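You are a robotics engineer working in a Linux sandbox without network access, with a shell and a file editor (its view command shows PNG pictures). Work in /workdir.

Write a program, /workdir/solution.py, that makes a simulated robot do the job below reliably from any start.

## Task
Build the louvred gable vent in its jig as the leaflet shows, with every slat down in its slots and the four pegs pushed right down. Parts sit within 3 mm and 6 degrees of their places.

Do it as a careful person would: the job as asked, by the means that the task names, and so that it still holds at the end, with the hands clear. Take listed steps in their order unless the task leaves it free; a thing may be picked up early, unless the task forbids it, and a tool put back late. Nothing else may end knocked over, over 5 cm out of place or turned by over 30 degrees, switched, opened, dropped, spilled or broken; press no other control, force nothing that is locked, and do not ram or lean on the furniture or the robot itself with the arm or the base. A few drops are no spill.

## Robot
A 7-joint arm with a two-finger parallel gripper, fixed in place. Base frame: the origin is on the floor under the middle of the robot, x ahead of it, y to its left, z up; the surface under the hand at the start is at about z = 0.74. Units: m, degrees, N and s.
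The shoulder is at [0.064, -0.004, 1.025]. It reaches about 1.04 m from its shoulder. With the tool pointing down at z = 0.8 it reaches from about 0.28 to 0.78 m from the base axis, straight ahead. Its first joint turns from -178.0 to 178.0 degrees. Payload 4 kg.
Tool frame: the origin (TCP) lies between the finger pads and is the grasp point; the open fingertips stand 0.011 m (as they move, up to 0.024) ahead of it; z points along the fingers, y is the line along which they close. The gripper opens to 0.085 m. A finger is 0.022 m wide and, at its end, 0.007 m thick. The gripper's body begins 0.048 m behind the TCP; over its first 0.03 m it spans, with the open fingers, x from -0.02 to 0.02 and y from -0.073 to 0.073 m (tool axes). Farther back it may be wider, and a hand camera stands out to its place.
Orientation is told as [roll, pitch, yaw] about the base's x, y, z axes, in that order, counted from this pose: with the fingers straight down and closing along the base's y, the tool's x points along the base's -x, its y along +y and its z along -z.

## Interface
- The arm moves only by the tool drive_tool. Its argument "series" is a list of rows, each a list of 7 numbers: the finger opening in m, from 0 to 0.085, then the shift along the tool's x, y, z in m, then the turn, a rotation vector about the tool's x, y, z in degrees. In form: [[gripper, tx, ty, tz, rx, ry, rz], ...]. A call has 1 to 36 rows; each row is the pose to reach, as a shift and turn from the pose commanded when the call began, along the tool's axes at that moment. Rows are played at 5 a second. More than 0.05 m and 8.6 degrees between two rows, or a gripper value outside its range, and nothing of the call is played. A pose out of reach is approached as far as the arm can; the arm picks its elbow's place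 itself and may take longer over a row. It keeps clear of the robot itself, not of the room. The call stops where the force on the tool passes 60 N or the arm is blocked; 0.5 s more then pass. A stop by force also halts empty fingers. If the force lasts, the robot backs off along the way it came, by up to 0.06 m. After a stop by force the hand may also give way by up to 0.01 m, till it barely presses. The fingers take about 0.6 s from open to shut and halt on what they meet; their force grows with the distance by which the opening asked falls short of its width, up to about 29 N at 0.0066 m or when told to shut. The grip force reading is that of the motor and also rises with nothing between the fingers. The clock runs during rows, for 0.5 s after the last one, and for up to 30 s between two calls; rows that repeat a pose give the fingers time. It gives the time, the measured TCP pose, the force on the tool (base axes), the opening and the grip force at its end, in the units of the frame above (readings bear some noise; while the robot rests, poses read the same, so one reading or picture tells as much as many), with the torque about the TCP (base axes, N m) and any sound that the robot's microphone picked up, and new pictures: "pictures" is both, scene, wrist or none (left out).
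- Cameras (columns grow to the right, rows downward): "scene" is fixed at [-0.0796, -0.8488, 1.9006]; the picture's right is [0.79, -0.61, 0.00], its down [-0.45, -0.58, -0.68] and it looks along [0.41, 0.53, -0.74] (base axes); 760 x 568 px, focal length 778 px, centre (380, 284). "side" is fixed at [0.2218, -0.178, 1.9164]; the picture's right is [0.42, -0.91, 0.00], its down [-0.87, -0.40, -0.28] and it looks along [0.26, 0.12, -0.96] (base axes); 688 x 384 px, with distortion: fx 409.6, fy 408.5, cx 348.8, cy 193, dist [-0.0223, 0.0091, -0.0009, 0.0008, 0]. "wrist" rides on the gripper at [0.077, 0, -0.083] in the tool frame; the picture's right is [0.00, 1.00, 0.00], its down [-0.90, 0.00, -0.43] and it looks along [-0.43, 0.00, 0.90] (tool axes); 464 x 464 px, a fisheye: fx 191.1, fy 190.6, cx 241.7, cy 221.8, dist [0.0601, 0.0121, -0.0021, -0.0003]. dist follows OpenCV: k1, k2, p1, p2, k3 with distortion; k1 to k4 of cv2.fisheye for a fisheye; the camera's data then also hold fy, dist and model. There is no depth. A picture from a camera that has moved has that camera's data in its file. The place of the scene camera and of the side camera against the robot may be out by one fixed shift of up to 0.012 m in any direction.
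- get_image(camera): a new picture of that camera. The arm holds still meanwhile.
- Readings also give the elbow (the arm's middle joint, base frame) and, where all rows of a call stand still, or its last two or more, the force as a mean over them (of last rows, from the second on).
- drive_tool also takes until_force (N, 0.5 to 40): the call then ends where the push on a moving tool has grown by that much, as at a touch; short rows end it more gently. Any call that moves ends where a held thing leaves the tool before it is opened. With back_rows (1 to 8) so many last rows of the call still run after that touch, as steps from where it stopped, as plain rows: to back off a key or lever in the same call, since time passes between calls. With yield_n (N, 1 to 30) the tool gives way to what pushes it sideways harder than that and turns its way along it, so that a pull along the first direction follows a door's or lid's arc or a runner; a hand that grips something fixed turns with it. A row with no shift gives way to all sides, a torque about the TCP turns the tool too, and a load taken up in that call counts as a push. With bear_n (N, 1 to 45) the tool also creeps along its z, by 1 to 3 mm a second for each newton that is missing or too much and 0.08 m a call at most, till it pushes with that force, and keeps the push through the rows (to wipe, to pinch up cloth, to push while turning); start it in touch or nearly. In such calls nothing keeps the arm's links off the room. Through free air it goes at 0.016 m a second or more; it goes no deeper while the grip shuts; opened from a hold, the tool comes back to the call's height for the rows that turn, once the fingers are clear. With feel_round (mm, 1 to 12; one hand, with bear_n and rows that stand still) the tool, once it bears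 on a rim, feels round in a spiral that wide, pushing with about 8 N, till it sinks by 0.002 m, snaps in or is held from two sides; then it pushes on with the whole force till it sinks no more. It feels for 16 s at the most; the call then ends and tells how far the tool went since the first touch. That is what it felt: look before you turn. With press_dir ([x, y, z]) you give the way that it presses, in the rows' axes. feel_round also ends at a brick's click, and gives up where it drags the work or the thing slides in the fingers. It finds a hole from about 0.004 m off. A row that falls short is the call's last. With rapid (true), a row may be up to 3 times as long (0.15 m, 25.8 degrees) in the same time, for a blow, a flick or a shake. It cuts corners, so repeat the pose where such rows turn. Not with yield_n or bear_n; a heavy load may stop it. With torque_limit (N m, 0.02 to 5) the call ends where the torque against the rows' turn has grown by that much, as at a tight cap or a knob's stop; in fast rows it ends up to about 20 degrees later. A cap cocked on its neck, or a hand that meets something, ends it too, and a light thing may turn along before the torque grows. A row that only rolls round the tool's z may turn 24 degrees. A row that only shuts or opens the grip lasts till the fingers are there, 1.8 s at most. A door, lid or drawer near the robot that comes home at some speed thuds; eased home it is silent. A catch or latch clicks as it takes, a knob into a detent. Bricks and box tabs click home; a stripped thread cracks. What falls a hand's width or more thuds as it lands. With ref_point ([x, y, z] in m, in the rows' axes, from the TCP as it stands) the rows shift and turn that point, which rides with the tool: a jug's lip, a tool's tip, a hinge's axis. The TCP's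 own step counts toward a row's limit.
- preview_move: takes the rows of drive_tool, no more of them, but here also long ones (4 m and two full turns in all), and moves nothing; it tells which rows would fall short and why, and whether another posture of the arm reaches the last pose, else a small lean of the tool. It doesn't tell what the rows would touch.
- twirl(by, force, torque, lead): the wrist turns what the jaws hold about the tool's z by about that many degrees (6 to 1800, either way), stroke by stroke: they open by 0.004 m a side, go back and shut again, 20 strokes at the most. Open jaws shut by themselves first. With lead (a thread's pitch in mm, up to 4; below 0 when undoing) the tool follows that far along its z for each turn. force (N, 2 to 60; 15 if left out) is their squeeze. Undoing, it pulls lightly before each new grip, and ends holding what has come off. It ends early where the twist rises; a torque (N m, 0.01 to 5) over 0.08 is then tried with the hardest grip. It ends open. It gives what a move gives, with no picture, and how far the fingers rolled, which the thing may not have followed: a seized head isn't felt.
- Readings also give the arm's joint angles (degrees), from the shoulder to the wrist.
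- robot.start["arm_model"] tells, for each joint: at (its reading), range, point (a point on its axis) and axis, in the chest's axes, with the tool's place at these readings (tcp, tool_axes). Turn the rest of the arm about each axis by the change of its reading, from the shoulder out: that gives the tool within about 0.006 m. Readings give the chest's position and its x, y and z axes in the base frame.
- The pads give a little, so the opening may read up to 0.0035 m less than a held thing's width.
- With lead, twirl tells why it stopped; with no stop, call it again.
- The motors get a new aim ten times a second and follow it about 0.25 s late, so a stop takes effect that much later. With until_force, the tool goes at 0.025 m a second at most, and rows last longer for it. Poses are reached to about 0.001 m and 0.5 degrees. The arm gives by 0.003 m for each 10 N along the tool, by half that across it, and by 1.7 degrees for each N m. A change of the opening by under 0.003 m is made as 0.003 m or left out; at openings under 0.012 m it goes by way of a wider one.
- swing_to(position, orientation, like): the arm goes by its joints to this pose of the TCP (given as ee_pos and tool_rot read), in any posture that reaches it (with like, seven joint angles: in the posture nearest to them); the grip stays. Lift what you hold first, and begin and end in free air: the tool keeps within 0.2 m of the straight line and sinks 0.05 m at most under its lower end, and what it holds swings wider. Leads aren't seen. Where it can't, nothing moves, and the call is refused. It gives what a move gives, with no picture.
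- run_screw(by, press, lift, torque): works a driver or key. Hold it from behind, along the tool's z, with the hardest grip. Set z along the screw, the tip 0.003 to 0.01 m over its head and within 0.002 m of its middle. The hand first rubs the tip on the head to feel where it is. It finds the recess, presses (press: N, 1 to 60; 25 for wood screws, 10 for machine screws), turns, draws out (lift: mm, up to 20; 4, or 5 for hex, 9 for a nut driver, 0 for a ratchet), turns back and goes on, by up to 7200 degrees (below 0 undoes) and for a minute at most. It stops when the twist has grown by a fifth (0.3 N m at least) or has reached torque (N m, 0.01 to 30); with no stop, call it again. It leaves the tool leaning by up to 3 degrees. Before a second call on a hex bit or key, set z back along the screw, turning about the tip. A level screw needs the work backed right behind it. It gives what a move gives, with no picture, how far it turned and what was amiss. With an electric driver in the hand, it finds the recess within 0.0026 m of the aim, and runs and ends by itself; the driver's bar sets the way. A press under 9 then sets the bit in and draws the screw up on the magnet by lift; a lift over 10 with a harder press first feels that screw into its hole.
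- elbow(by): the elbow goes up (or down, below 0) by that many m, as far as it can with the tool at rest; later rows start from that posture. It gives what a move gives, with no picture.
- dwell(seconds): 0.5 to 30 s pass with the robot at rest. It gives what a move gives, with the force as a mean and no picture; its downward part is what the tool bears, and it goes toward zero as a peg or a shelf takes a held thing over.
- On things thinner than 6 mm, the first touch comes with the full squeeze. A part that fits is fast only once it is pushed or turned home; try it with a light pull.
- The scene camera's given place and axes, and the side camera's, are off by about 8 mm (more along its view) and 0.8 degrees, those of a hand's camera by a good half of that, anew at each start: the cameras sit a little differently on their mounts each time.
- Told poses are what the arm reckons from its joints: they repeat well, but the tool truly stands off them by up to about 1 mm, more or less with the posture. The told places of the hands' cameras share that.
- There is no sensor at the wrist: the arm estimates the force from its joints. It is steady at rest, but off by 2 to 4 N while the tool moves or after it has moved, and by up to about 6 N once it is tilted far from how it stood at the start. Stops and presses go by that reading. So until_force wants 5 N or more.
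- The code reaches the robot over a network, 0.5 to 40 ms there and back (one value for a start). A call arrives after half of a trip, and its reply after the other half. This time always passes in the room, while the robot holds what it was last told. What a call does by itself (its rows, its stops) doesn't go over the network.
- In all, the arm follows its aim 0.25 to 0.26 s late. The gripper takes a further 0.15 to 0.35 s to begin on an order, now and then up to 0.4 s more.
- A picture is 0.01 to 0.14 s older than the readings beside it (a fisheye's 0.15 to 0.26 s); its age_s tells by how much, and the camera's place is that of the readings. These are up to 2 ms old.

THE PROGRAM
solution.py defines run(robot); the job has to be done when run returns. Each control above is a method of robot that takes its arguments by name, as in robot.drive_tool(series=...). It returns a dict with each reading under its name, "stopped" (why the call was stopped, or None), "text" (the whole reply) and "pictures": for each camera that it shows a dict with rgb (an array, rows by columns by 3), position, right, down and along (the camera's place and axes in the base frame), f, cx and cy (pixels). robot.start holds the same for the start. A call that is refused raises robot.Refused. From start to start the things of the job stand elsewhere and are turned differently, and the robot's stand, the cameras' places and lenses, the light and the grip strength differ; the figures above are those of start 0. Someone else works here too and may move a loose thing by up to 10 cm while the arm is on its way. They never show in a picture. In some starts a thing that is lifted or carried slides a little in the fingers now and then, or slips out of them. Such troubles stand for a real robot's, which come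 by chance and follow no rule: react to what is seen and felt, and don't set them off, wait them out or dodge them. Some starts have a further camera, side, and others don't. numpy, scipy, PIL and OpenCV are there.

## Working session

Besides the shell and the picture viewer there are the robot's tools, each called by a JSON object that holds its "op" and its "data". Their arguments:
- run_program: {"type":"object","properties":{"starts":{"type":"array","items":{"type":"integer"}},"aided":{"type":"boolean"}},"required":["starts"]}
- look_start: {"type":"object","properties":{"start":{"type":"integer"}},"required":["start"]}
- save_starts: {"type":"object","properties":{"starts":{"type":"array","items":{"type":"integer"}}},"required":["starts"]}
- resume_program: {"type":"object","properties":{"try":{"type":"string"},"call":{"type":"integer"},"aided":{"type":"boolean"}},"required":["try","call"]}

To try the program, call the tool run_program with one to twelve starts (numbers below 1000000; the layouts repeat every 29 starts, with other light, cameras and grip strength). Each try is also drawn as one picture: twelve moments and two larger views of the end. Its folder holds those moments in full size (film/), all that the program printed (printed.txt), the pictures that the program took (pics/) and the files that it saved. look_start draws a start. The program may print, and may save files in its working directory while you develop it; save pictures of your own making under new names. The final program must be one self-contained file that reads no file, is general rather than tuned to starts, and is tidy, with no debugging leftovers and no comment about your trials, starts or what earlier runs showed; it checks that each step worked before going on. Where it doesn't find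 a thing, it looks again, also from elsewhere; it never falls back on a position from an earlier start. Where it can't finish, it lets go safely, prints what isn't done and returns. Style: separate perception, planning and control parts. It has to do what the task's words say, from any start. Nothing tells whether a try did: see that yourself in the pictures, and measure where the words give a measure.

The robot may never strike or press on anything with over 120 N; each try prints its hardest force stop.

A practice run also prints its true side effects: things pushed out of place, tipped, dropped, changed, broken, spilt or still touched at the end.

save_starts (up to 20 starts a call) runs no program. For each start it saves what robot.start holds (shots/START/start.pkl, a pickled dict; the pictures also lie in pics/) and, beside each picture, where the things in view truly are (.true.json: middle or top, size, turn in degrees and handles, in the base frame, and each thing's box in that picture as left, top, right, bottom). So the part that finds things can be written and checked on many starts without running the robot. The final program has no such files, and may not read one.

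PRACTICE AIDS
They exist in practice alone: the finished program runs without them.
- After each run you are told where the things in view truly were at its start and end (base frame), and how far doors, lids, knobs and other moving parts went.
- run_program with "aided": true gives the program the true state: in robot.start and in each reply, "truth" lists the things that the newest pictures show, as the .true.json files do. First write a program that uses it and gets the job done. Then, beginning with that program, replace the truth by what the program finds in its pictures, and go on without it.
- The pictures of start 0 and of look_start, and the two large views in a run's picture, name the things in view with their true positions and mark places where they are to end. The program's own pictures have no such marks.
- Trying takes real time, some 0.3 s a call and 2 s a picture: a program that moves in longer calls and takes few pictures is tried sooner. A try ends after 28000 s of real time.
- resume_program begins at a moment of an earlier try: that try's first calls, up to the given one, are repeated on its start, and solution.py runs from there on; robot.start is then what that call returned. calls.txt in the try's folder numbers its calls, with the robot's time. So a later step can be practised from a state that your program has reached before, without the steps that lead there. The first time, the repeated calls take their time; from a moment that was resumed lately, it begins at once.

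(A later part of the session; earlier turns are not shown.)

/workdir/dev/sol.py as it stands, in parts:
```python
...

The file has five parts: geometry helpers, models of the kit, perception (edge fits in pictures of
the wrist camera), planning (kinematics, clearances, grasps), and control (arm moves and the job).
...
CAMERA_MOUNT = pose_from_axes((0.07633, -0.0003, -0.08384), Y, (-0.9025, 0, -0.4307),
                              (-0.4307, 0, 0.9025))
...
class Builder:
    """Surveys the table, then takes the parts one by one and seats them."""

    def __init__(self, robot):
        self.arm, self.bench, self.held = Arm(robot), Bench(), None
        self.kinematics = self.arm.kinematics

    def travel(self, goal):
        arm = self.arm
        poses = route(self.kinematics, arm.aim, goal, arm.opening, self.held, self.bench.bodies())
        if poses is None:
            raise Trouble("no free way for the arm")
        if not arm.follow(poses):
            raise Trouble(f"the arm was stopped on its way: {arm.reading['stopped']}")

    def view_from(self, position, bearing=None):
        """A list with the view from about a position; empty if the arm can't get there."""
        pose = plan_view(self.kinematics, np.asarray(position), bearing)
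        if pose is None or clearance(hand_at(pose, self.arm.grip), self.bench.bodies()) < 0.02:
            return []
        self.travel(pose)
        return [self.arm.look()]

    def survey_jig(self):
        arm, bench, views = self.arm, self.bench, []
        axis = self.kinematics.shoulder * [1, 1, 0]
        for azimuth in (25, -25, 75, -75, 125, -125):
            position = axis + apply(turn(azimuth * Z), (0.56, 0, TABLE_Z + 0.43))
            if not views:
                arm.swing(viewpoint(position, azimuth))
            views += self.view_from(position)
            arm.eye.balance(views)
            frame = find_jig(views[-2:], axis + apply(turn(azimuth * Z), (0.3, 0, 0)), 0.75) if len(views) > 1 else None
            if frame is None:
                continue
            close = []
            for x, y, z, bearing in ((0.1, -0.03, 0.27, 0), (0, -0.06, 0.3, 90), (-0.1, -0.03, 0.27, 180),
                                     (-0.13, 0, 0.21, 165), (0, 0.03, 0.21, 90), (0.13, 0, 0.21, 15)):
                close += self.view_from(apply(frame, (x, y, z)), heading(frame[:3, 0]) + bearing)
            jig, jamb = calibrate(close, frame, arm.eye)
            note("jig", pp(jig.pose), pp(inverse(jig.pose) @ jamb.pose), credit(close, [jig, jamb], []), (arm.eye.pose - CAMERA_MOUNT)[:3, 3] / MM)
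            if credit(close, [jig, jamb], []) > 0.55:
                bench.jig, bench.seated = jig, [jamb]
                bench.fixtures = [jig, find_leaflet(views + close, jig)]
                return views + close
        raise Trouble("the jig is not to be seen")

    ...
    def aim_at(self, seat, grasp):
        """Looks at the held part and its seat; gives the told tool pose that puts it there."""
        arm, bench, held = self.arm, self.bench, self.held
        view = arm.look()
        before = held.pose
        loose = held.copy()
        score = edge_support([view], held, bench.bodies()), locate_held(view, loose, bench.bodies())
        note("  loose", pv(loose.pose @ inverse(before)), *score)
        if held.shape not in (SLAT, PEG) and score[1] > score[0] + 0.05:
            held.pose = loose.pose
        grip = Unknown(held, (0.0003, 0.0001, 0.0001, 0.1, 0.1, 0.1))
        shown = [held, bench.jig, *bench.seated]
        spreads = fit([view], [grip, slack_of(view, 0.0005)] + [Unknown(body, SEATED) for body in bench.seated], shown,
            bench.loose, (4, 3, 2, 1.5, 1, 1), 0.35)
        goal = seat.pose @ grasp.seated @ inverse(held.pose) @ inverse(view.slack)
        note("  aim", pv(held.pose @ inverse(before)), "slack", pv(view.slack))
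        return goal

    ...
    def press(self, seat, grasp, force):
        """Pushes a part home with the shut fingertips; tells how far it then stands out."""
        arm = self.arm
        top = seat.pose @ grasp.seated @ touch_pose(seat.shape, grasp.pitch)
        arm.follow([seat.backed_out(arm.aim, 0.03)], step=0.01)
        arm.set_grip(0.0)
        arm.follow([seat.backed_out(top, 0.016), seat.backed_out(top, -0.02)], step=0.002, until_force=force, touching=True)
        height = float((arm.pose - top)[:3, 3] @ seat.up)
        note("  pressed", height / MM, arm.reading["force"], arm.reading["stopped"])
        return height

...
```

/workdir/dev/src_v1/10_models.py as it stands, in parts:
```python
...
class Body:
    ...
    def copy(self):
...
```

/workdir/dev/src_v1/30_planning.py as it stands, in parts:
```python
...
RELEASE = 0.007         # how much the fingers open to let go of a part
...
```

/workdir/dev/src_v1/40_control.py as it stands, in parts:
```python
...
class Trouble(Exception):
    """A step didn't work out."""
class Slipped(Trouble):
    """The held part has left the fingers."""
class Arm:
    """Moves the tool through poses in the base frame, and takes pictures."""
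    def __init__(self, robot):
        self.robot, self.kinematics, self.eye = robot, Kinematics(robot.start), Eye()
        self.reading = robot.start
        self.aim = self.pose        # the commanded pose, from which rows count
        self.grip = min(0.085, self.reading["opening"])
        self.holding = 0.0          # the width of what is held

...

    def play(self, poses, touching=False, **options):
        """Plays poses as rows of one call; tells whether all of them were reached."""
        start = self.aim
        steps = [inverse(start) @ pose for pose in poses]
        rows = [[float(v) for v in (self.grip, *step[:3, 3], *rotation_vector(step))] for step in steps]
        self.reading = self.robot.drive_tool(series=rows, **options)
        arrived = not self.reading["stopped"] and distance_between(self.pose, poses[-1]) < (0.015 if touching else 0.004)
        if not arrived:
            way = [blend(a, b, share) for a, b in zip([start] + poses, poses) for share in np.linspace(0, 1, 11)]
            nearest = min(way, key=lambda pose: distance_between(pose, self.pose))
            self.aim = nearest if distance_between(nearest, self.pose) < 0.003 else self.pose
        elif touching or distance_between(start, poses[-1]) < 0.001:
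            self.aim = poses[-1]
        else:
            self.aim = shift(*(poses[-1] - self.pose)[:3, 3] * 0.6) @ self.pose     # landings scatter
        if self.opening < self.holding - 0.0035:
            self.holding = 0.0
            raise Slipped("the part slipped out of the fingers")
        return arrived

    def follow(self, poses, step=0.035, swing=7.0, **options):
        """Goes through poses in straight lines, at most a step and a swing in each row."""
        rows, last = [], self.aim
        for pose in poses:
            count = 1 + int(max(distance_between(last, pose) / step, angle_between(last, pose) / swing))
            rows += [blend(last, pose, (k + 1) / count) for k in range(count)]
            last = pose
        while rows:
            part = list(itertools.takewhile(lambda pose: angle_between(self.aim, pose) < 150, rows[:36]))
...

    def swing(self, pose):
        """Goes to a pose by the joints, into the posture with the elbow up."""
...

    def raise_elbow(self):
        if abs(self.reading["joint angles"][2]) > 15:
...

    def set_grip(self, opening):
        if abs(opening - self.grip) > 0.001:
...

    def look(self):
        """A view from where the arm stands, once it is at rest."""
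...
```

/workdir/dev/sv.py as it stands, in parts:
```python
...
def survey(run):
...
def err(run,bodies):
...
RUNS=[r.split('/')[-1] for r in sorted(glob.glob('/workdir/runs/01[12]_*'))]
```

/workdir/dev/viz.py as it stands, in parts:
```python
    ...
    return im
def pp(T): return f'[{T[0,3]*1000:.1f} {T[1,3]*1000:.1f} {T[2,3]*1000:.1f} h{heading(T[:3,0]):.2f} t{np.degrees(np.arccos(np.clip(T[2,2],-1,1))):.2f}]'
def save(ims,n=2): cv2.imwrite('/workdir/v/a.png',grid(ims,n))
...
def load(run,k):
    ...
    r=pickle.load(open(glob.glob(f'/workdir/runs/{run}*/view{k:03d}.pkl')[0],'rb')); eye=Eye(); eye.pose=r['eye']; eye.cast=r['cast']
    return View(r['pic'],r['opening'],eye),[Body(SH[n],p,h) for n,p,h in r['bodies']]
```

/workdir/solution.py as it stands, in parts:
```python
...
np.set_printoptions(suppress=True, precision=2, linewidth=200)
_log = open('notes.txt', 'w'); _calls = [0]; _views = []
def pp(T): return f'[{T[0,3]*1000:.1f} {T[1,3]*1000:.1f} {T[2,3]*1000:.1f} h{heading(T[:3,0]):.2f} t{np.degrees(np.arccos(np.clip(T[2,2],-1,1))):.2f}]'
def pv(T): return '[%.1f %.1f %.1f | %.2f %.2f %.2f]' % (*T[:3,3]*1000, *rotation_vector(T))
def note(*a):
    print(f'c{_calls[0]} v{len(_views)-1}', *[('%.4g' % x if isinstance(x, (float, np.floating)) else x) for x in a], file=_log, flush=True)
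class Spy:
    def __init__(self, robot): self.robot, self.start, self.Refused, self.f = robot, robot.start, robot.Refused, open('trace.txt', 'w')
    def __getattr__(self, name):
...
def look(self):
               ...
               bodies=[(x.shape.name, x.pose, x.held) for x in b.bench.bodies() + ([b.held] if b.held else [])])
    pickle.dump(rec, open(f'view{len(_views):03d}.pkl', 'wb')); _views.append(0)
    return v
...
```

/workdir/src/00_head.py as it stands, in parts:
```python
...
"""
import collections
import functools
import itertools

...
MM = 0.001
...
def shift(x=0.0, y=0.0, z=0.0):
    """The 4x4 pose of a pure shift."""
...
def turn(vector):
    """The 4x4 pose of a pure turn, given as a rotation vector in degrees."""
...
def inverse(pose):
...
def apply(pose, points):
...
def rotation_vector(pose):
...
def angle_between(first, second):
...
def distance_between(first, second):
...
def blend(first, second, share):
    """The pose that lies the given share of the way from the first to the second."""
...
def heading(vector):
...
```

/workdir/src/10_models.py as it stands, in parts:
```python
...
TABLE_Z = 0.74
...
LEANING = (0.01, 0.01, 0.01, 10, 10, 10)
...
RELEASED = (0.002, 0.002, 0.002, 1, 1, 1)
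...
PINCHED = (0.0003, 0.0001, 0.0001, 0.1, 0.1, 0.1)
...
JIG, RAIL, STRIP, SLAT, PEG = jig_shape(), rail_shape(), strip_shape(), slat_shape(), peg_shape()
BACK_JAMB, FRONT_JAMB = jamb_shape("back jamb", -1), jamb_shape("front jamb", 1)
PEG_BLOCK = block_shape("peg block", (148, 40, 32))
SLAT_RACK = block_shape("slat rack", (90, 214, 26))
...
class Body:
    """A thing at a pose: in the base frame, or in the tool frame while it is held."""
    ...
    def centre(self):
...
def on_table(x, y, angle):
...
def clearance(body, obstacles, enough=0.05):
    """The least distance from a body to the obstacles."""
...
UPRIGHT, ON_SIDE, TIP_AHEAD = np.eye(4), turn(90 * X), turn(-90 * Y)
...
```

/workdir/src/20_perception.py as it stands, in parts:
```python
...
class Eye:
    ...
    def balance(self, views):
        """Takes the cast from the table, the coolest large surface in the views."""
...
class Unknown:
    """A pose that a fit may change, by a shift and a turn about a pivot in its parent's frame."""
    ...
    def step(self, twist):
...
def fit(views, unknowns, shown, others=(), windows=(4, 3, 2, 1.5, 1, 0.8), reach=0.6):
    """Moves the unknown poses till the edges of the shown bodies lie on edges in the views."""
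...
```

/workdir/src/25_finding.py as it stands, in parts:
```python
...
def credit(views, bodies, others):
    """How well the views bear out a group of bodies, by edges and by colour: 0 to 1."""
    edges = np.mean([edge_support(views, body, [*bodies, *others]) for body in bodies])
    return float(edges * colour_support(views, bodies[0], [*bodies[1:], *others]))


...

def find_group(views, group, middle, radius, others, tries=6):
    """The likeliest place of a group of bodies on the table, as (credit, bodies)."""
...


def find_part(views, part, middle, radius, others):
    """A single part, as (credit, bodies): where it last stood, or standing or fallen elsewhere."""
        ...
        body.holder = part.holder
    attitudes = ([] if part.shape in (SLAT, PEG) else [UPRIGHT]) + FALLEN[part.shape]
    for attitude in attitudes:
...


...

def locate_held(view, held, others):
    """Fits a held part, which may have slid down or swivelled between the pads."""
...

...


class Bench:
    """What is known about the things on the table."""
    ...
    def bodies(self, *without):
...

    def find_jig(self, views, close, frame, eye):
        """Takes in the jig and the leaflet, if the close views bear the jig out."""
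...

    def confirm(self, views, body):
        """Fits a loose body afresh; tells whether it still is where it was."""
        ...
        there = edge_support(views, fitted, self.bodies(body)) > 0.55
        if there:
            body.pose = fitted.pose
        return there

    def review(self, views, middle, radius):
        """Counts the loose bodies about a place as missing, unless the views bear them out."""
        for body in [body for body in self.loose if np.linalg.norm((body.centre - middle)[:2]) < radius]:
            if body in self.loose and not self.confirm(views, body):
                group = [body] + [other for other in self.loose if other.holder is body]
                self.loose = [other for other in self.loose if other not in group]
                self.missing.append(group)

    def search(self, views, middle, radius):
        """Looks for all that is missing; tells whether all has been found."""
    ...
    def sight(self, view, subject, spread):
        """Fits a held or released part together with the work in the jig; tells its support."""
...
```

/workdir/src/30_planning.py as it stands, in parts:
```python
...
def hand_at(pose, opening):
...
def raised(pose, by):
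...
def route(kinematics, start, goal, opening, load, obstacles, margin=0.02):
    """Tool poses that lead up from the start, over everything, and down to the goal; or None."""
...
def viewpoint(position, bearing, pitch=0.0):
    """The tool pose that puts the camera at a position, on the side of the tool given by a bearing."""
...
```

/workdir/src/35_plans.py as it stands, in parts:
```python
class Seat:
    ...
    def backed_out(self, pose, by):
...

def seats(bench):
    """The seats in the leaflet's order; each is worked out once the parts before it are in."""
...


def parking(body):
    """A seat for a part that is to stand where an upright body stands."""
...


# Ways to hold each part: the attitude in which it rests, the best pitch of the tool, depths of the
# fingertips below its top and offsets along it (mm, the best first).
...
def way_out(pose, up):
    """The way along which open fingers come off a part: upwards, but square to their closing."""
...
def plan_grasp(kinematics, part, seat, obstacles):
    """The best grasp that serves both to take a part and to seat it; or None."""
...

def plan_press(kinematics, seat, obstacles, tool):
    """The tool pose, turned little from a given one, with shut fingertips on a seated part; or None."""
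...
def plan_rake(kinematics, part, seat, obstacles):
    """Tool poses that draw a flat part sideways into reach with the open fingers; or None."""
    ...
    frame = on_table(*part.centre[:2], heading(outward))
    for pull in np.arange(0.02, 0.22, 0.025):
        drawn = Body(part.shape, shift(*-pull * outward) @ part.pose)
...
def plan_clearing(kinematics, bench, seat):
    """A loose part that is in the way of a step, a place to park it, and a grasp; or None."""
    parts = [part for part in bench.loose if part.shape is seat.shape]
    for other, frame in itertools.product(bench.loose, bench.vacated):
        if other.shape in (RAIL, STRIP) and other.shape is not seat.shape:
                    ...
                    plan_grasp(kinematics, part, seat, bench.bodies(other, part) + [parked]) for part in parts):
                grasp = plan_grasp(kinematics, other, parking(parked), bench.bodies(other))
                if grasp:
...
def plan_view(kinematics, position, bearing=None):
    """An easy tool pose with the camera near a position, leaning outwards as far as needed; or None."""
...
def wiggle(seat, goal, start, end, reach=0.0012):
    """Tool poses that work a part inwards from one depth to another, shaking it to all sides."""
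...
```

```bash
cd /workdir; cat dev/t21.py dev/t24.py; python3 - <<'E'
import re
p='src/40_control.py'; s=open(p).read()
a=s.index('    def play('); b=s.index('    def follow(')
s=s[:a]+'''    def play(self, poses, touching=False, **options):
        """Plays poses as rows of one call; tells whether all of them were reached."""
        start, length = self.aim, distance_between(self.aim, poses[-1])
        steps = [inverse(start) @ pose for pose in poses]
        rows = [[float(v) for v in (self.grip, *step[:3, 3], *rotation_vector(step))] for step in steps]
        self.reading = self.robot.drive_tool(series=rows, **options)
        miss = (poses[-1] - self.pose)[:3, 3]
        arrived = not self.reading["stopped"] and (touching or np.linalg.norm(miss) < 0.004 + length / 50)
        if not arrived:
            way = [blend(a, b, share) for a, b in zip([start] + poses, poses) for share in np.linspace(0, 1, 11)]
            nearest = min(way, key=lambda pose: distance_between(pose, self.pose))
            self.aim = nearest if distance_between(nearest, self.pose) < 0.003 else self.pose
        elif touching or length < 0.001:
            self.aim = poses[-1]
        else:       # after a short move a miss is mostly scatter, after a long one it is drift
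            self.aim = shift(*miss * 0.6 / (1 + (length / 0.08) ** 2)) @ self.pose
        if self.opening < self.holding - 0.0035:
            self.holding = 0.0
            raise Slipped("it slipped out of the fingers")
        return arrived

'''+s[b:]
a=s.index('    def raise_elbow('); b=s.index('    def set_grip(')
s=s[:a]+s[b:]
s=s.replace('min(0.085, self.reading["opening"])','min(WIDE, self.reading["opening"])')
open(p,'w').write(s)

p='src/35_plans.py'; s=open(p).read()
a=s.index('def parking('); b=s.index('# Ways to hold')
s=s[:a]+s[b:]
a=s.index('def seats(')
s=s[:a]+'''class Parking(Seat):
    """A seat for a part that is to rest as a body rests, on the table or in its holder."""

    def __init__(self, body):
        lips = [(body.holder.highest - body.lowest) / MM] if body.holder else []
        super().__init__("parking place", body.shape, (), lips)
        self.body = body

    @property
    def pose(self):
        return self.body.pose


'''+s[a:]
s=s.replace('parking(parked)','Parking(parked)').replace("return other, Parking(parked), grasp","return other, grasp, Parking(parked)").replace('a place to park it, and a grasp; or None','a grasp, and a place to park it; or None')
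open(p,'w').write(s)

p='src/25_finding.py'; s=open(p).read()
s=s.replace('''        if there:
            body.pose = fitted.pose
        return there
''','''        if there:
            motion = fitted.pose @ inverse(body.pose)
            for member in self.group_of(body):
                member.pose = motion @ member.pose
        return there
''')
s=s.replace('''    def find_jig(self, views, close''','''    def group_of(self, body):
        return [body] + [other for other in self.loose if other.holder is body]

    def find_jig(self, views, close''')
s=s.replace('''                group = [body] + [other for other in self.loose if other.holder is body]
''','''                group = self.group_of(body)
''')
open(p,'w').write(s)
E
cat > src/50_job.py <<'E'
class Scout:
    """Takes the hand over the table, and keeps the bench up to date from what its camera sees."""

    # Places of the camera in the jig's frame: (x, y, z, bearing) for the jig, (x, y) for the kit.
    JIG_SPOTS = ((0.1, -0.03, 0.27, 0), (0, -0.06, 0.3, 90), (-0.1, -0.03, 0.27, 180),
                 (-0.13, 0, 0.21, 165), (0, 0.03, 0.21, 90), (0.13, 0, 0.21, 15))
    KIT_SPOTS = (((0.3, -0.1), (0.55, -0.05), (0.33, 0.08), (0, -0.2), (-0.3, -0.12), (-0.3, 0.08), (-0.5, 0.03)),
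                 ((-0.5, -0.15), (-0.4, 0), (-0.15, -0.2), (0.15, -0.2), (0.42, 0), (0.5, -0.2), (0.55, 0.1)))

    def __init__(self, arm, bench):
        self.arm, self.bench = arm, bench

    def travel(self, goal, load=None):
        arm = self.arm
        poses = route(arm.kinematics, arm.aim, goal, arm.opening, load, self.bench.bodies())
        if poses is None:
            raise Trouble("there is no free way for the arm")
        if not arm.follow(poses):
            raise Trouble("the arm was stopped on its way")

    def view_from(self, position, bearing=None):
        """A list with the view from about a position; empty if the arm can't get there."""
        pose = plan_view(self.arm.kinematics, np.asarray(position), bearing)
        if pose is None or clearance(hand_at(pose, WIDE), self.bench.bodies()) < 0.02:
            return []
        self.travel(pose)
        self.arm.set_grip(WIDE)
        return [self.arm.look()]

    def survey_jig(self):
        """Looks round the arm till it finds the jig; gives the views taken."""
        arm, views = self.arm, []
        axis = arm.kinematics.shoulder * [1, 1, 0]
        for azimuth in (25, -25, 75, -75, 125, -125, -50, 0, 50):
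            position = axis + apply(turn(azimuth * Z), (0.56, 0, TABLE_Z + 0.43))
            if not views:
                arm.swing(viewpoint(position, azimuth))
            views += self.view_from(position)
            arm.eye.balance(views)
            frame = find_jig(views[-2:], axis + apply(turn(azimuth * Z), 0.3 * X), 0.75) if len(views) > 1 else None
            if frame is not None:
                close = [view for *spot, bearing in self.JIG_SPOTS
                         for view in self.view_from(apply(frame, spot), heading(frame[:3, 0]) + bearing)]
                if self.bench.find_jig(views, close, frame, arm.eye):
                    return views + close
        raise Trouble("the jig is not to be seen")

    def survey_kit(self, views):
        """Looks all over the table for what is missing."""
        jig = self.bench.jig
        for spots in self.KIT_SPOTS:
            views = views + [view for spot in spots for view in self.view_from(apply(jig.pose, (*spot, 0.3)))]
            if self.bench.search(views, jig.centre, 0.8):
                break

    def look_around(self, middle):
        """Checks the things about a place, and looks for any that have gone."""
        views = [view for x, y in ((0.08, 0), (0, 0.08), (-0.08, 0), (0, -0.08))
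                 for view in self.view_from((middle[0] + x, middle[1] + y, TABLE_Z + 0.24))]
        self.bench.review(views, middle, 0.15)
        if not self.bench.search(views, middle, 0.35):
            self.survey_kit(views)

    def inspect(self, part, bearing=None):
        """Makes sure from above that a part, or its holder, still is in its place; gives the views."""
        views = self.view_from((*part.centre[:2], part.highest + 0.17), bearing)
        if not self.bench.confirm(views, part.holder or part):
            raise Trouble("it is not where it was")
        return views


class Builder:
    """Surveys the table, then takes the parts one by one and seats them."""

    def __init__(self, robot):
        self.arm, self.bench = Arm(robot), Bench()
        self.scout, self.kinematics = Scout(self.arm, self.bench), self.arm.kinematics
        self.held = self.origin = self.grasp = None     # the part in the hand, as it lay, and how it is held
        self.doubt = None                               # a place about which things may have moved
        self.step = "finding the kit"

    def build(self):
        self.scout.survey_kit(self.scout.survey_jig())
        for seat in seats(self.bench):
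            self.step = seat.label
            self.install(seat)

    def install(self, seat):
        """Brings a part into a seat; after a trouble it takes stock and tries again."""
        reason = "no part can be taken for it"
        for _ in range(7):
            try:
                self.take_stock()
                choice = plan_choice(self.kinematics, self.bench, seat)
                if choice is None:
                    self.make_way(seat)
                    continue
                self.take(*choice, seat)
                self.put(seat)
                return self.check(seat)
            except Trouble as trouble:
                reason = str(trouble)
        raise Trouble(reason)

    def take_stock(self):
        """Empties the hand, and finds out where things are after a trouble."""
        if self.held and self.arm.holding:
            self.park(Parking(self.origin))
        if self.held:
            self.doubt = (self.arm.pose @ self.held.pose)[:3, 3]
            self.bench.lose(self.origin)
            self.held = None
        if self.doubt is not None:
            self.scout.look_around(self.doubt)
            self.doubt = None

    def make_way(self, seat):
        """Draws a part into reach, or moves another out of its way, or else has the table searched."""
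        bench = self.bench
        for part in bench.parts(seat.shape):
            poses = plan_rake(self.kinematics, part, seat, bench.bodies(part))
            if poses:
                return self.rake(part, *poses)
        clearing = plan_clearing(self.kinematics, bench, seat)
        if clearing:
            self.take(*clearing)
            self.park(clearing[-1])
        else:
            self.doubt = (bench.parts(seat.shape) + [bench.jig])[0].centre

    def rake(self, part, start, end):
        arm = self.arm
        self.doubt, before = part.centre, part.centre.copy()
        self.scout.inspect(part)
        start, end = (shift(*part.centre - before) @ pose for pose in (start, end))
        self.scout.travel(raised(start, 0.04))
        if arm.follow([start], step=0.005, until_force=8):
            self.doubt = part.centre + (end - start)[:3, 3] / 2
            arm.follow([end], step=0.005, until_force=15)
        arm.follow([raised(blend(arm.aim, start, 0.05), 0.03)], step=0.01)

    def take(self, part, grasp, seat):
        """Takes a part and lifts it off."""
        arm, bench, hold = self.arm, self.bench, grasp.hold

        def grip_pose():
            return part.pose @ grasp.taken @ hold.pose

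        self.doubt = part.centre
        views = self.scout.inspect(part, heading(grip_pose()[:3, 0]))
        away = way_out(grip_pose(), Z)
        arm.set_grip(grasp.opening)
        self.scout.travel(shift(*0.04 * away) @ grip_pose())
        if not bench.confirm(views + [arm.look()], part):
            raise Trouble("it is not where it was")
        arm.follow([shift(*0.03 * away) @ grip_pose(), grip_pose()], step=0.005, until_force=8)
        if distance_between(arm.pose, grip_pose()) < 0.003:
            arm.set_grip(0.0)
        if not -0.004 < arm.opening - hold.width < 0.002:
            arm.set_grip(grasp.opening)
            arm.follow([shift(*0.04 * away) @ arm.aim], step=0.01)
            raise Trouble("the fingers missed it")
        view = arm.look()
        bench.pick(part)
        part.pose = part.pose @ grasp.taken
        self.held, self.origin, self.grasp, self.doubt = in_hand(view, part, hold.pose, bench.bodies()), part, grasp, None
        arm.holding = arm.opening
        lift = (seat.travel + 0.01) * seat.up if distance_between(part.pose, seat.pose) < 0.03 else 0.03 * Z
        if not arm.follow([shift(*lift) @ arm.aim], step=0.01, until_force=20):
            raise Trouble("it is stuck")

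    def aim(self, seat, spin):
        """Looks at the held part and its seat; gives the told tool pose that puts it there."""
        view = self.arm.look()
        if self.held.shape not in SMALL:
            locate_held(view, self.held, self.bench.bodies())
        self.bench.sight(view, self.held, PINCHED)
        return seat.pose @ spin @ inverse(self.held.pose) @ inverse(view.slack)

    def put(self, seat, back=False):
        """Puts the held part in a seat, lets go, and draws the hand off."""
        arm = self.arm
        spin, short = (UPRIGHT, 0.0) if back else (self.grasp.seated, self.grasp.short)
        goal = seat.pose @ spin @ inverse(self.held.pose)
        self.scout.travel(seat.backed_out(goal, seat.travel + 0.025), self.held)
        goal = self.aim(seat, spin)
        for _ in range(4):
            arm.follow([seat.backed_out(goal, seat.travel + (0.016 if seat.shape in SMALL else 0.008))], step=0.01)
            goal = self.aim(seat, spin)
            if self.insert(seat, goal, short) < seat.secure:
                break
        else:
            arm.follow([seat.backed_out(goal, seat.travel + 0.025)], step=0.01)
            raise Trouble("it doesn't go in")
        arm.set_grip(self.grasp.hold.width + RELEASE)
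        self.held = None
        arm.follow([shift(*0.04 * way_out(arm.aim, seat.up)) @ arm.aim], step=0.01)

    def park(self, parking):
        self.put(parking, back=parking.body is self.origin)
        self.bench.loose.append(parking.body)

    def insert(self, seat, goal, short):
        """Works the held part in, as far as it goes or till it is short by some way; tells how far out it is."""
        arm = self.arm

        def height():
            return float((arm.pose - goal)[:3, 3] @ seat.up)

        def work_in(start):
            arm.play(wiggle(seat, goal, start, start - 0.004), touching=True)
            return height() < start - 0.0015

        for lip in seat.lips:
            if height() > lip - 0.002:
                free = arm.follow([seat.backed_out(goal, lip - 0.001)], step=0.003, until_force=8, touching=True)
                if not work_in((lip if free else height()) - 0.001):
                    return height()
        for _ in range(3):
            arm.follow([seat.backed_out(goal, short or -0.012)], step=0.0025, until_force=10, touching=True)
            if height() < max(short + 0.002, min(seat.secure, 0.016)) or not work_in(height() - 0.001):
                break
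        return height()

    def press(self, seat):
        """Pushes a part home with the shut fingertips; tells how far it then stands out."""
        arm = self.arm
        top = plan_press(self.kinematics, seat, self.bench.bodies(), arm.aim)
        if top is None:
            raise Trouble("it can't be pushed home")
        arm.set_grip(0.0)
        self.scout.travel(seat.backed_out(top, seat.secure + 0.005))
        for force in (22 if seat.shape is PEG else 10, 35):
            arm.follow([seat.backed_out(top, -0.015)], step=0.002, until_force=force, touching=True)
            height = float((arm.pose - top)[:3, 3] @ seat.up)
            arm.follow([seat.backed_out(top, max(height, 0) + 0.02)], step=0.01)
            if height < 0.002:
                break
        return height

    def check(self, seat):
        """Makes sure that the part just put in is home: by touch if it is small, else by sight."""
        part = Body(seat.shape, seat.pose, LEANING)
        if seat.shape in SMALL:
            home = -0.004 < self.press(seat) < 0.002
        else:
            support = self.bench.sight(self.arm.look(), part, RELEASED)
            home = (support > 0.6 and distance_between(part.pose, seat.pose) < 0.0025
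                    and angle_between(part.pose, seat.pose) < 1.5)
        if not home:
            self.doubt = part.centre
            self.bench.lose(part)
            raise Trouble("it doesn't sit in its place")
        self.bench.seated.append(Body(seat.shape, seat.pose))

    def stand_clear(self):
        """Puts back whatever is in the hand, and lifts the hand off the work."""
        arm = self.arm
        with contextlib.suppress(Trouble):
            if arm.holding:
                self.park(Parking(self.origin))
        with contextlib.suppress(Trouble):
            if arm.holding:
                arm.follow([raised(arm.aim, TABLE_Z - arm.aim[2, 3])], step=0.005, until_force=8, touching=True)
                arm.set_grip(self.grasp.hold.width + RELEASE)
        arm.follow([raised(arm.aim, 0.1)])


def run(robot):
    builder = Builder(robot)
    try:
        builder.build()
    except (Trouble, robot.Refused) as trouble:
        print(f"Not done: {builder.step} and all steps after it, because {trouble}.")
    builder.stand_clear()
E
python3 - <<'E'
p='/workdir/src/00_head.py'; s=open(p).read()
s=s.replace('import collections\n','import collections\nimport contextlib\n'); open(p,'w').write(s)
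p='/workdir/src/10_models.py'; s=open(p).read()
s=s.replace('''PEG_BLOCK = block''','''SMALL = SLAT, PEG       # parts that the camera can't place well while they are in the hand
PEG_BLOCK = block'''); open(p,'w').write(s)
p='/workdir/src/25_finding.py'; s=open(p).read()
s=s.replace("[] if part.shape in (SLAT, PEG) else","[] if part.shape in SMALL else")
s=s.replace('''def locate_held(''','''def in_hand(view, part, hold, others):
    """A part that the fingers have just shut on, as a held body; the pads centre and square it."""
    error = inverse(view.tool) @ part.pose @ hold
    pose = shift(error[0, 3], 0, error[2, 3]) @ turn(rotation_vector(error)[1] * Y) @ inverse(hold)
    held = Body(part.shape, pose, held=True)
    if part.shape not in SMALL:
        fit([view], [Unknown(held, PINCHED)], [held], others, (3, 2, 1.5, 1, 1))
    return held


def locate_held(''')
s=s.replace('''    def group_of(self''','''    def parts(self, shape):
        return [body for body in self.loose if body.shape is shape]

    def group_of(self''')
s=s.replace('''    def find_jig(self, views, close''','''    def pick(self, part):
        self.loose.remove(part)
        if not part.holder and not part.astray:
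            self.vacated.append(on_table(*part.centre[:2], heading(part.pose[:3, 0])))

    def lose(self, part):
        """Counts a part as missing; it is first looked for where it last stood."""
        part.astray = True
        self.missing.append([part])

    def find_jig(self, views, close''')
open(p,'w').write(s)
p='/workdir/src/35_plans.py'; s=open(p).read()
s=s.replace('''def plan_press(''','''def plan_choice(kinematics, bench, seat):
    """The part to take for a seat, with its grasp; or None. A part that has gone astray comes first."""
    plans = [(part, plan_grasp(kinematics, part, seat, bench.bodies(part))) for part in bench.parts(seat.shape)]
    return min((plan for plan in plans if plan[1]), key=lambda plan: (not plan[0].astray, plan[1].cost), default=None)


def plan_press(''')
s=s.replace('''    parts = [part for part in bench.loose if part.shape is seat.shape]
    for other, frame''','''    parts = bench.parts(seat.shape)
    for other, frame''')
open(p,'w').write(s)
E
cd dev; python3 build.py; python3 -c "import sol"
```

```text
from tr import *
import sys; sys.path.insert(0,'/workdir'); import os; os.chdir('/workdir')
from lay import truth
for run in sorted(glob.glob('/workdir/runs/011*')):
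    run=run.split('/')[-1]; s=int(run.split('start')[1]); T0=truth(s%29); seen=set(); out=[]
    for k,r in recs(run):
        if k>16: break
        for t in things(r):
            same=[o for o in T0 if o['name']==t['name']]
            if not same: continue
            d=min(np.linalg.norm(np.array(o['centre'])-t['centre']) for o in same)
            if d>0.003 and t['name'] not in seen: seen.add(t['name']); out.append((k,t['name'],round(d,3)))
    print(run,out)
for run,ks in (('011_start102',(23,24,25,26)),('011_start112',(58,59,60,61)),('011_start100',(30,31,32,33)),('011_start104',(44,45,46,47))):
    for k,r in recs(run):
        if k in ks:
            T=tool_of(r); c=apply(T,(0,0,0.035)); t=min(things(r),key=lambda t:np.linalg.norm(np.array(t['centre'])-c))
            print(run,k,apply(inverse(T),t['centre'])*1000,t['yaw'],t['tilt'],t['foot_top_z'],round(heading(T[:3,0]),1),round(np.degrees(np.arcsin(T[2,0])),1))
from sv import *
ims=[]
for run in ('011_start103','011_start101','011_start107','011_start109'):
    for k in (98,112):
        for kk in range(k-3,k+4):
            v,A=load(run,kk)
            if A[-1].held and A[-1].shape is PEG and A[-1].pose is not None and (v.tool[2,3]>0.88): break
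        c=v.pixels(apply(v.pose_of(A[-1]),(0,0,-0.015))); raw=cv2.resize((255*(v.rgb[...,::-1]/255)**0.6).astype(np.uint8),None,fx=6,fy=6,interpolation=cv2.INTER_CUBIC)
        ims.append(cv2.getRectSubPix(raw,(220,520),tuple(map(float,c*6))))
save(ims,8)
```

```bash
cd /workdir; python3 - <<'E'
p='/workdir/src/50_job.py'; s=open(p).read()
a=s.index('    def put(self'); b=s.index('    def park(')
s=s[:a]+'''    def put(self, seat, spin, short):
        """Puts the held part in a seat, lets go, and draws the hand off."""
        arm = self.arm
        goal = seat.pose @ spin @ inverse(self.held.pose)
        self.scout.travel(seat.backed_out(goal, seat.travel + 0.025), self.held)
        goal = self.aim(seat, spin)
        for _ in range(4):
            arm.follow([seat.backed_out(goal, seat.travel + (0.016 if seat.shape in SMALL else 0.008))], step=0.01)
            goal = self.aim(seat, spin)
            try:
                if self.insert(seat, goal, short) < seat.secure:
                    break
            except Slipped:     # it may have dropped into its seat; the check will tell
                break
        else:
            arm.follow([seat.backed_out(goal, seat.travel + 0.025)], step=0.01)
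            raise Trouble("it doesn't go in")
        arm.set_grip(self.grasp.hold.width + RELEASE)
        self.held = None
        arm.follow([shift(*0.04 * way_out(arm.aim, seat.up)) @ arm.aim], step=0.01)

'''+s[b:]
s=s.replace('''    def park(self, parking):
        self.put(parking, back=parking.body is self.origin)
''','''    def park(self, parking, spin=UPRIGHT):
        self.put(parking, spin, 0.0)
''')
s=s.replace("self.park(clearing[-1])","self.park(clearing[-1], self.grasp.seated)")
s=s.replace("self.put(seat)\n","self.put(seat, self.grasp.seated, self.grasp.short)\n")
a=s.index('    def check(self'); b=s.index('    def stand_clear(')
s=s[:a]+'''    def check(self, seat):
        """Makes sure that the part just put in is home: by touch if it is small, else by sight."""
        part = Body(seat.shape, seat.pose, LEANING)
        if seat.shape in SMALL:
            part.pose = seat.backed_out(seat.pose, self.press(seat))
            there = (part.pose - seat.pose)[:3, 3] @ seat.up > -0.004
        else:
            there = self.bench.sight(self.arm.look(), part, RELEASED) > 0.6
        if there and distance_between(part.pose, seat.pose) < 0.0025 and angle_between(part.pose, seat.pose) < 1.5:
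            self.bench.seated.append(Body(seat.shape, seat.pose))
            return
        self.doubt = part.centre
        self.bench.stray(part, there)
        raise Trouble("it doesn't sit in its place")

'''+s[b:]
s=s.replace("self.bench.lose(self.origin)","self.bench.stray(self.origin, False)")
open(p,'w').write(s)
p='/workdir/src/25_finding.py'; s=open(p).read()
a=s.index('    def lose(self'); b=s.index('    def find_jig(self')
s=s[:a]+'''    def stray(self, part, there):
        """Takes in a part that has left the hand untimely; one that isn't there is to be looked for."""
        part.astray = True
        if there:
            self.loose.append(part)
        else:
            self.missing.append([part])

'''+s[b:]
open(p,'w').write(s)
p='/workdir/src/35_plans.py'; s=open(p).read()
s=s.replace('''    for pull in np.arange(0.02, 0.22, 0.025):''','''    for pull in np.arange(0.02, 0.22, 0.025) if part.highest < TABLE_Z + 0.02 else ():''')
open(p,'w').write(s)
E
cat > dev/x_dev.py <<'E'
import pickle, traceback, time
np.set_printoptions(suppress=True, precision=2, linewidth=200)
_log = open('notes.txt', 'w'); _calls = [0]; _views = []; _last = {}
def pp(T): return f'[{T[0,3]*1000:.1f} {T[1,3]*1000:.1f} {T[2,3]*1000:.1f} h{heading(T[:3,0]):.2f} t{np.degrees(np.arccos(np.clip(T[2,2],-1,1))):.2f}]'
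def pv(T): return '[%.1f %.1f %.1f | %.2f %.2f %.2f]' % (*T[:3,3]*1000, *rotation_vector(T))
def note(*a):
    print(f'c{_calls[0]} v{len(_views)-1}', *[('%.3g' % x if isinstance(x, (float, np.floating)) else x) for x in a], file=_log, flush=True)
class Spy:
    def __init__(self, robot): self.robot, self.start, self.Refused, self.f = robot, robot.start, robot.Refused, open('trace.txt', 'w')
    def __getattr__(self, name):
        def call(**k):
            r = getattr(self.robot, name)(**k); _calls[0] += 1
            print(_calls[0], name, {a: (np.round(b[-1], 4).tolist(), len(b)) if a == 'series' else b for a, b in k.items()}, '->', r['text'].replace('\n', '; ')[:900], file=self.f, flush=True)
            return r
        return call
def wrap(owner, name):
    def deco(f):
        old = globals()[name] if owner is None else getattr(owner, name)
        new = lambda *a, **k: f(old, *a, **k)
        if owner is None: globals()[name] = new
        else: setattr(owner, name, new)
    return deco
_builder = []
@wrap(Arm, 'look')
def _(old, self):
    v = old(self); b = _builder[0]
    rec = dict(pic=self.reading['pictures']['wrist'], opening=self.opening, eye=self.eye.pose, cast=self.eye.cast, call=_calls[0], truth=self.reading.get('truth'),
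               bodies=[(x.shape.name, x.pose, x.held) for x in b.bench.bodies() + ([b.held] if b.held else [])])
    pickle.dump(rec, open(f'view{len(_views):03d}.pkl', 'wb')); _views.append(0)
    return v
@wrap(Builder, '__init__')
def _(old, self, robot): old(self, Spy(robot)); _builder.append(self)
@wrap(None, 'edge_support')
def _(old, *a, **k): _last['s'] = old(*a, **k); return _last['s']
@wrap(Trouble, '__init__')
def _(old, self, *a): old(self, *a); note('TROUBLE', *a, '|', _builder[0].arm.reading.get('stopped'))
@wrap(Bench, 'find_jig')
def _(old, self, views, close, frame, eye):
    r = old(self, views, close, frame, eye); note('jig', r, r and pp(self.jig.pose), r and credit(close, [self.jig, self.seated[0]], []), (eye.pose - CAMERA_MOUNT)[:3, 3] / MM); return r
@wrap(Bench, 'confirm')
def _(old, self, views, body):
    p = body.pose; r = old(self, views, body); note('  confirm', body.shape.name, len(views), _last['s'], pv(inverse(p) @ body.pose) if r else 'NO'); return r
@wrap(None, 'find_group')
def _(old, views, group, *a):
    r = old(views, group, *a); note('  find_group', group[0].shape.name, len(group), r[0], r[1] and pp(r[1][0].pose)); return r
@wrap(None, 'find_part')
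def _(old, views, part, *a):
    r = old(views, part, *a)
    if part.pose[0, 3]: note('  find_part', part.shape.name, r[0], r[1] and pp(r[1][0].pose), 'last', pp(part.pose))
    return r
@wrap(Builder, 'take')
def _(old, self, part, g, seat):
    note(seat.label, part.shape.name, pp(part.pose), 'cost', g.cost, 'hold', pv(g.hold.pose), g.opening, g.short); old(self, part, g, seat)
    note('  held', self.arm.opening, pv(g.hold.pose @ self.held.pose))
@wrap(Builder, 'rake')
def _(old, self, part, a, b): note('RAKE', pp(part.pose), pp(a), pp(b)); old(self, part, a, b)
@wrap(Builder, 'aim')
def _(old, self, seat, spin):
    p = self.held.pose; r = old(self, seat, spin); note('  aim', _last['s'], pv(inverse(p) @ self.held.pose)); return r
@wrap(Builder, 'insert')
def _(old, self, *a): r = old(self, *a); note('  down', r / MM, self.arm.reading['force']); return r
@wrap(Builder, 'press')
def _(old, self, *a): r = old(self, *a); note('  pressed', r / MM); return r
@wrap(Bench, 'sight')
def _(old, self, view, part, spread):
    p = part.pose; r = old(self, view, part, spread)
    if not part.held: note('  seated', r, pv(inverse(p) @ part.pose))
    return r
@wrap(None, 'run')
def _(old, robot):
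    try: old(robot)
    except Exception: note(traceback.format_exc()); print(traceback.format_exc().splitlines()[-1])
    import resource; note('end', _builder[0].arm.reading['clock'], time.process_time(), 'MB', resource.getrusage(resource.RUSAGE_SELF).ru_maxrss // 1024)
E
cd dev; sed -i 's/Body(SH\[n\],p,h)/Body(SH[n],p,held=h)/' viz.py; python3 build.py x_dev
cat > t25.py <<'E'
# survey replay with the Bench
from sv import *
from multiprocessing import Pool
import sol
def one(run):
    r=survey(run)
    if not r: return run
    V,B=r; t0=time.process_time(); b=Bench(); b.jig=B[0]; b.fixtures=[B[0],B[1]]; b.seated=[B[2]]; out=[]
    old=sol.find_group
    def fg(v,g,*a):
        r=old(v,g,*a); out.append(f'{g[0].shape.name[:7]} {r[0]:.2f}'); return r
    sol.find_group=fg
    ok=b.search(V,B[0].centre,0.8); sol.find_group=old
    return f'{run} {ok} err {err(run,b.loose):.1f} '+', '.join(out)+f' {time.process_time()-t0:.0f}s'
cv2.setNumThreads(1)
with Pool(2) as p:
    for l in p.imap(one,RUNS): print(l,flush=True)
E
OMP_NUM_THREADS=1 OPENBLAS_NUM_THREADS=1 python3 t25.py
```

```text
011_start100 True err 1.4 front j 0.86, slat ra 0.56, peg blo 0.74, cover s 0.87, rail 0.69, cover s 0.79, rail 0.69 32s
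011_start101 True err 2.6 front j 0.83, slat ra 0.62, peg blo 0.74, cover s 0.88, rail 0.88, cover s 0.88, rail 0.78 25s
011_start102 True err 1.1 front j 0.89, slat ra 0.82, peg blo 0.88, cover s 0.93, rail 0.92, cover s 0.96, rail 0.91 12s
011_start103 True err 1.4 front j 0.79, slat ra 0.61, peg blo 0.72, cover s 0.88, rail 0.65, cover s 0.91, rail 0.65 30s
011_start104 True err 1.0 front j 0.86, slat ra 0.69, peg blo 0.73, cover s 0.88, rail 0.77, cover s 0.92, rail 0.91 29s
011_start105 True err 1.2 front j 0.89, slat ra 0.77, peg blo 0.77, cover s 0.95, rail 0.84, cover s 0.88, rail 0.89 11s
011_start107 True err 1.2 front j 0.87, slat ra 0.79, peg blo 0.81, cover s 0.93, rail 0.85, cover s 0.92, rail 0.90 12s
011_start108 True err 2.3 front j 0.88, slat ra 0.77, peg blo 0.78, cover s 0.93, rail 0.84, cover s 0.92, rail 0.89 13s
011_start109 True err 2.7 front j 0.88, slat ra 0.76, peg blo 0.84, cover s 0.94, rail 0.84, cover s 0.95, rail 0.92 11s
011_start110 True err 1.2 front j 0.84, slat ra 0.72, peg blo 0.73, cover s 0.93, rail 0.76, cover s 0.93, rail 0.94 11s
011_start111 True err 1.5 front j 0.84, slat ra 0.81, peg blo 0.79, cover s 0.94, rail 0.92, cover s 0.95, rail 0.90 11s
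011_start112 True err 1.3 front j 0.84, slat ra 0.80, peg blo 0.82, cover s 0.90, rail 0.84, cover s 0.92, rail 0.94 11s
012_start100 True err 2.0 front j 0.86, slat ra 0.55, peg blo 0.76, cover s 0.87, rail 0.69, cover s 0.80, rail 0.68 30s
012_start102 True err 0.9 front j 0.89, slat ra 0.83, peg blo 0.88, cover s 0.93, rail 0.90, cover s 0.96, rail 0.94 11s
012_start104 True err 0.9 front j 0.88, slat ra 0.66, peg blo 0.73, cover s 0.88, rail 0.91, cover s 0.91, rail 0.86 31s
012_start105 True err 1.5 front j 0.87, slat ra 0.78, peg blo 0.74, cover s 0.95, rail 0.83, cover s 0.88, rail 0.90 12s
012_start112 True err 1.2 front j 0.86, slat ra 0.80, peg blo 0.81, cover s 0.91, rail 0.85, cover s 0.92, rail 0.94 12s
012_start113
012_start114 True err 1.1 front j 0.83, slat ra 0.72, peg blo 0.74, cover s 0.92, rail 0.79, cover s 0.87, rail 0.89 18s
012_start115 True err 1.5 front j 0.85, slat ra 0.79, peg blo 0.82, cover s 0.94, rail 0.89, cover s 0.95, rail 0.90 13s
012_start116 True err 2.1 front j 0.86, slat ra 0.67, peg blo 0.77, cover s 0.91, rail 0.74, cover s 0.92, rail 0.84 31s
012_start117 True err 1.5 front j 0.80, slat ra 0.76, peg blo 0.78, cover s 0.95, rail 0.71, cover s 0.94, rail 0.67 13s
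012_start118 True err 1.2 front j 0.88, slat ra 0.80, peg blo 0.83, cover s 0.95, rail 0.94, cover s 0.97, rail 0.95 20s
012_start119 True err 2.1 front j 0.88, slat ra 0.71, peg blo 0.80, cover s 0.93, rail 0.84, cover s 0.92, rail 0.84 19s
```

```bash
cd /workdir; python3 lay.py | cut -c1-260; python3 -c "
import json;d=json.load(open('shots/1/pics/000_scene.true.json'));print(d.keys());print([ (k,v) for k,v in d.items() if k!='things']);print(d['things'][0])"; cat dev/t20.py
```

```text
0 16 J (0.36, -0.07, -104) S 6 (0.692, 0.416, -100) (0.66, 0.239) R (0.507, -0.278, 179) (0.49, -0.325, 0) C (0.595, -0.378, -178) (0.543, -0.486, 0) B (0.419, 0.328, -93) {0.74, 0.748} 
1 15 J (0.397, 0.283, 148) S 6 (0.245, 0.626, -28) (0.404, 0.541) R (0.659, 0.194, 45) (0.715, 0.168, -133) C (0.754, 0.088, 52) (0.822, -0.015, 35) B {0.74, 0.748} 
2 16 J (0.224, 0.293, -42) S 6 (0.102, 0.684, -20) (0.27, 0.622) R (0.638, 0.226, 71) (0.444, 0.2, -50) C (0.671, 0.064, 53) (0.815, 0.037, 41) B (0.077, 0.524, -64) {0.74, 0.748} 
3 16 J (0.345, -0.172, 85) S 6 (0.505, 0.31, -88) (0.511, 0.13) R (0.518, -0.375, -3) (0.51, -0.429, -1) C (0.545, -0.519, -174) (0.496, -0.627, -175) B {0.74, 0.748} {'slat block'}
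4 16 J (0.413, 0.183, -45) S 6 (0.168, 0.639, -50) (0.283, 0.501) R (0.635, 0.151, 43) (0.781, 0.199, 47) C (0.802, 0.106, 49) (0.831, -0.028, 42) B {0.74, 0.748, 0.752} {'back jamb'}
5 16 J (0.355, 0.232, 133) S 6 (0.176, 0.62, -49) (0.293, 0.484) R (0.603, 0.118, 56) (0.724, 0.142, -130) C (0.75, 0.056, 39) (0.859, 0.06, -134) B (0.128, 0.436, -64) {0.74, 0.748} 
6 16 J (0.349, -0.077, 103) S 6 (0.593, 0.314, -61) (0.681, 0.157) R (0.523, -0.352, -16) (0.485, -0.435, -4) C (0.501, -0.503, 3) (0.491, -0.634, 19) B {0.74, 0.748, 0.752} {'back jamb'}
7 16 J (0.328, 0.329, -61) S 6 (0.17, 0.786, -56) (0.271, 0.638) R (0.736, 0.022, 48) (0.59, 0.213, -119) C (0.687, 0.161, 37) (0.73, 0.097, 46) B {0.74, 0.748, 0.752} {'back jamb'}
8 16 J (0.319, -0.043, -88) S 6 (0.582, 0.345, -84) (0.6, 0.165) R (0.515, -0.342, -9) (0.731, -0.404, -149) C (0.467, -0.67, 178) (0.484, -0.527, 177) B {0.74, 0.748, 0.752} {'back jamb'}
9 15 J (0.328, 0.22, -51) S 6 (0.142, 0.662, -10) (0.319, 0.632) R (0.558, 0.202, 47) (0.599, 0.136, -131) C (0.785, 0.006, -167) (0.656, 0.084, 44) B {0.74, 0.748} 
10 16 J (0.399, 0.294, -38) S 6 (0.24, 0.71, -43) (0.371, 0.586) R (0.713, 0.249, 43) (0.68, 0.127, 44) C (0.782, 0.127, 49) (0.834, 0.012, -142) B {0.74, 0.748, 0.752} {'back jamb'}
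11 16 J (0.355, -0.047, -71) S 6 (0.517, 0.381, -85) (0.534, 0.202) R (0.468, -0.295, 161) (0.479, -0.407, 12) C (0.526, -0.613, -13) (0.498, -0.504, 2) B {0.74, 0.748, 0.752} {'back jamb'}
12 16 J (0.381, 0.17, -36) S 6 (0.231, 0.626, -49) (0.349, 0.49) R (0.699, 0.179, 37) (0.688, 0.088, 45) C (0.793, -0.068, -148) (0.756, 0.064, 50) B {0.74, 0.748, 0.752} {'back jamb'}
13 16 J (0.378, -0.052, -99) S 6 (0.677, 0.424, -118) (0.593, 0.265) R (0.547, -0.25, -15) (0.502, -0.327, 6) C (0.459, -0.398, -1) (0.482, -0.501, 1) B (0.402, 0.27, -116) {0.74, 0.748} 
14 16 J (0.448, 0.2, -44) S 6 (0.174, 0.764, -66) (0.248, 0.6) R (0.557, 0.27, 17) (0.685, 0.214, 54) C (0.847, 0.2, -134) (0.695, 0.125, 45) B (0.145, 0.517, -64) {0.74, 0.748} 
15 16 J (0.321, -0.27, -83) S 6 (0.508, 0.233, -66) (0.582, 0.069) R (0.524, -0.406, 169) (0.604, -0.486, -9) C (0.508, -0.711, -9) (0.448, -0.567, -2) B {0.74, 0.748} {'slat block'}
16 16 J (0.326, -0.026, 94) S 6 (0.618, 0.452, -94) (0.607, 0.272) R (0.506, -0.222, 8) (0.476, -0.29, 1) C (0.532, -0.352, 0) (0.469, -0.458, 178) B (0.418, 0.324, -89) {0.74, 0.748} 
17 16 J (0.427, 0.273, -38) S 6 (0.251, 0.696, -46) (0.376, 0.567) R (0.679, 0.241, 50) (0.712, 0.184, 42) C (0.734, 0.13, 45) (0.853, 0.055, 42) B (0.193, 0.501, -37) {0.74, 0.748} 
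18 16 J (0.385, 0.209, -52) S 6 (0.212, 0.697, -46) (0.336, 0.567) R (0.617, 0.116, 33) (0.696, 0.079, 43) C (0.77, 0.06, 39) (0.829, -0.063, -140) B {0.74, 0.748, 0.752} {'back jamb'}
19 15 J (0.482, 0.201, -50) S 6 (0.248, 0.626, -30) (0.404, 0.537) R (0.771, 0.199, 62) (0.74, 0.05, 46) C (0.814, 0.041, 43) (0.92, -0.038, -113) B {0.74, 0.748} 
20 16 J (0.356, 0.174, 133) S 6 (0.149, 0.61, -11) (0.325, 0.576) R (0.685, 0.216, 41) (0.744, 0.129, 41) C (0.719, 0.03, 45) (0.885, 0.035, 45) B (0.179, 0.373, -47) {0.74, 0.748} 
21 16 J (0.327, 0.239, -32) S 6 (0.164, 0.617, -19) (0.334, 0.558) R (0.602, 0.093, 40) (0.679, 0.064, 44) C (0.759, 0.052, 44) (0.826, -0.027, 33) B (0.172, 0.441, -45) {0.74, 0.748} 
22 16 J (0.369, -0.039, 95) S 6 (0.686, 0.421, -94) (0.673, 0.241) R (0.401, -0.252, -11) (0.476, -0.337, -4) C (0.506, -0.392, 0) (0.596, -0.551, -4) B (0.506, 0.29, -129) {0.74, 0.748} 
23 16 J (0.225, 0.372, 133) S 6 (0.283, 0.658, -67) (0.352, 0.492) R (0.485, 0.175, -56) (0.733, 0.193, 23) C (0.762, 0.079, 44) (0.823, -0.005, -141) B (0.224, 0.462, -52) {0.74, 0.748} 
24 16 J (0.319, 0.261, -66) S 6 (0.185, 0.661, -23) (0.351, 0.59) R (0.612, 0.151, 25) (0.79, -0.065, 40) C (0.718, 0.101, 44) (0.792, 0.055, 43) B {0.74, 0.748, 0.752} {'back jamb'}
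25 16 J (0.307, -0.033, 93) S 6 (0.607, 0.359, -68) (0.674, 0.192) R (0.382, -0.224, -78) (0.491, -0.377, 177) C (0.533, -0.439, -1) (0.522, -0.553, 179) B (0.446, 0.264, -82) {0.74, 0.748} 
26 16 J (0.361, 0.258, -44) S 6 (0.26, 0.684, -54) (0.366, 0.538) R (0.675, 0.166, 38) (0.722, 0.127, 45) C (0.787, 0.094, 45) (0.844, -0.021, 71) B (0.218, 0.492, -55) {0.74, 0.748} 
27 16 J (0.341, -0.159, -84) S 6 (0.499, 0.333, -57) (0.597, 0.182) R (0.634, -0.34, 18) (0.416, -0.261, 95) C (0.476, -0.421, 0) (0.491, -0.585, -43) B (0.406, 0.124, -95) {0.74, 0.748} 
28 15 J (0.398, 0.21, -33) S 6 (0.251, 0.632, -46) (0.375, 0.501) R (0.56, 0.092, 45) (0.675, 0.11, 61) C (0.699, 0.01, 41) (0.85, -0.012, 31) B {0.74, 0.748} 
{('notched rail', (0.202, 0.024, 0.05)), ('tall peg', (0.012, 0.012, 0.085)), ('narrow peg block', (0.148, 0.04, 0.032)), ('front jamb', (0.328, 0.024, 0.05)), ('slat block', (0.214, 0.09, 0.026)), ('cover strip', (0.316, 0.032, 0.015)), ('back jamb', (0.328, 
dict_keys(['time_s', 'things'])
[('time_s', 0.0)]
{'name': 'front jamb', 'centre': [0.397, 0.283, 0.765], 'size': [0.328, 0.024, 0.05], 'yaw': 148.0, 'tilt': 0, 'foot_top_z': [0.74, 0.79], 'box': [311, 178, 376, 299]}
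from viz import *
import resource,time
def mb(t): print(t,resource.getrusage(resource.RUSAGE_SELF).ru_maxrss//1024, round(time.process_time(),1))
mb('start')
V=[load('009_start7',k)[0] for k in range(15)]; _,B=load('009_start7',16); mb('views')
for v in V: v.eye=_.eye
find_jig(V[:2],np.array([0.3,0,0]),0.75); mb('jig')
l=find_leaflet(V[:8],B[0]); print(pp(l.pose),pp(B[1].pose)); mb('leaflet')
print(find_group(V,RACK_GROUP,B[0].centre,0.8,B[:3])[0]); mb('rack')
v,B=load('009_start7',26); print(edge_support([v],B[-1],B[:-1]))
```

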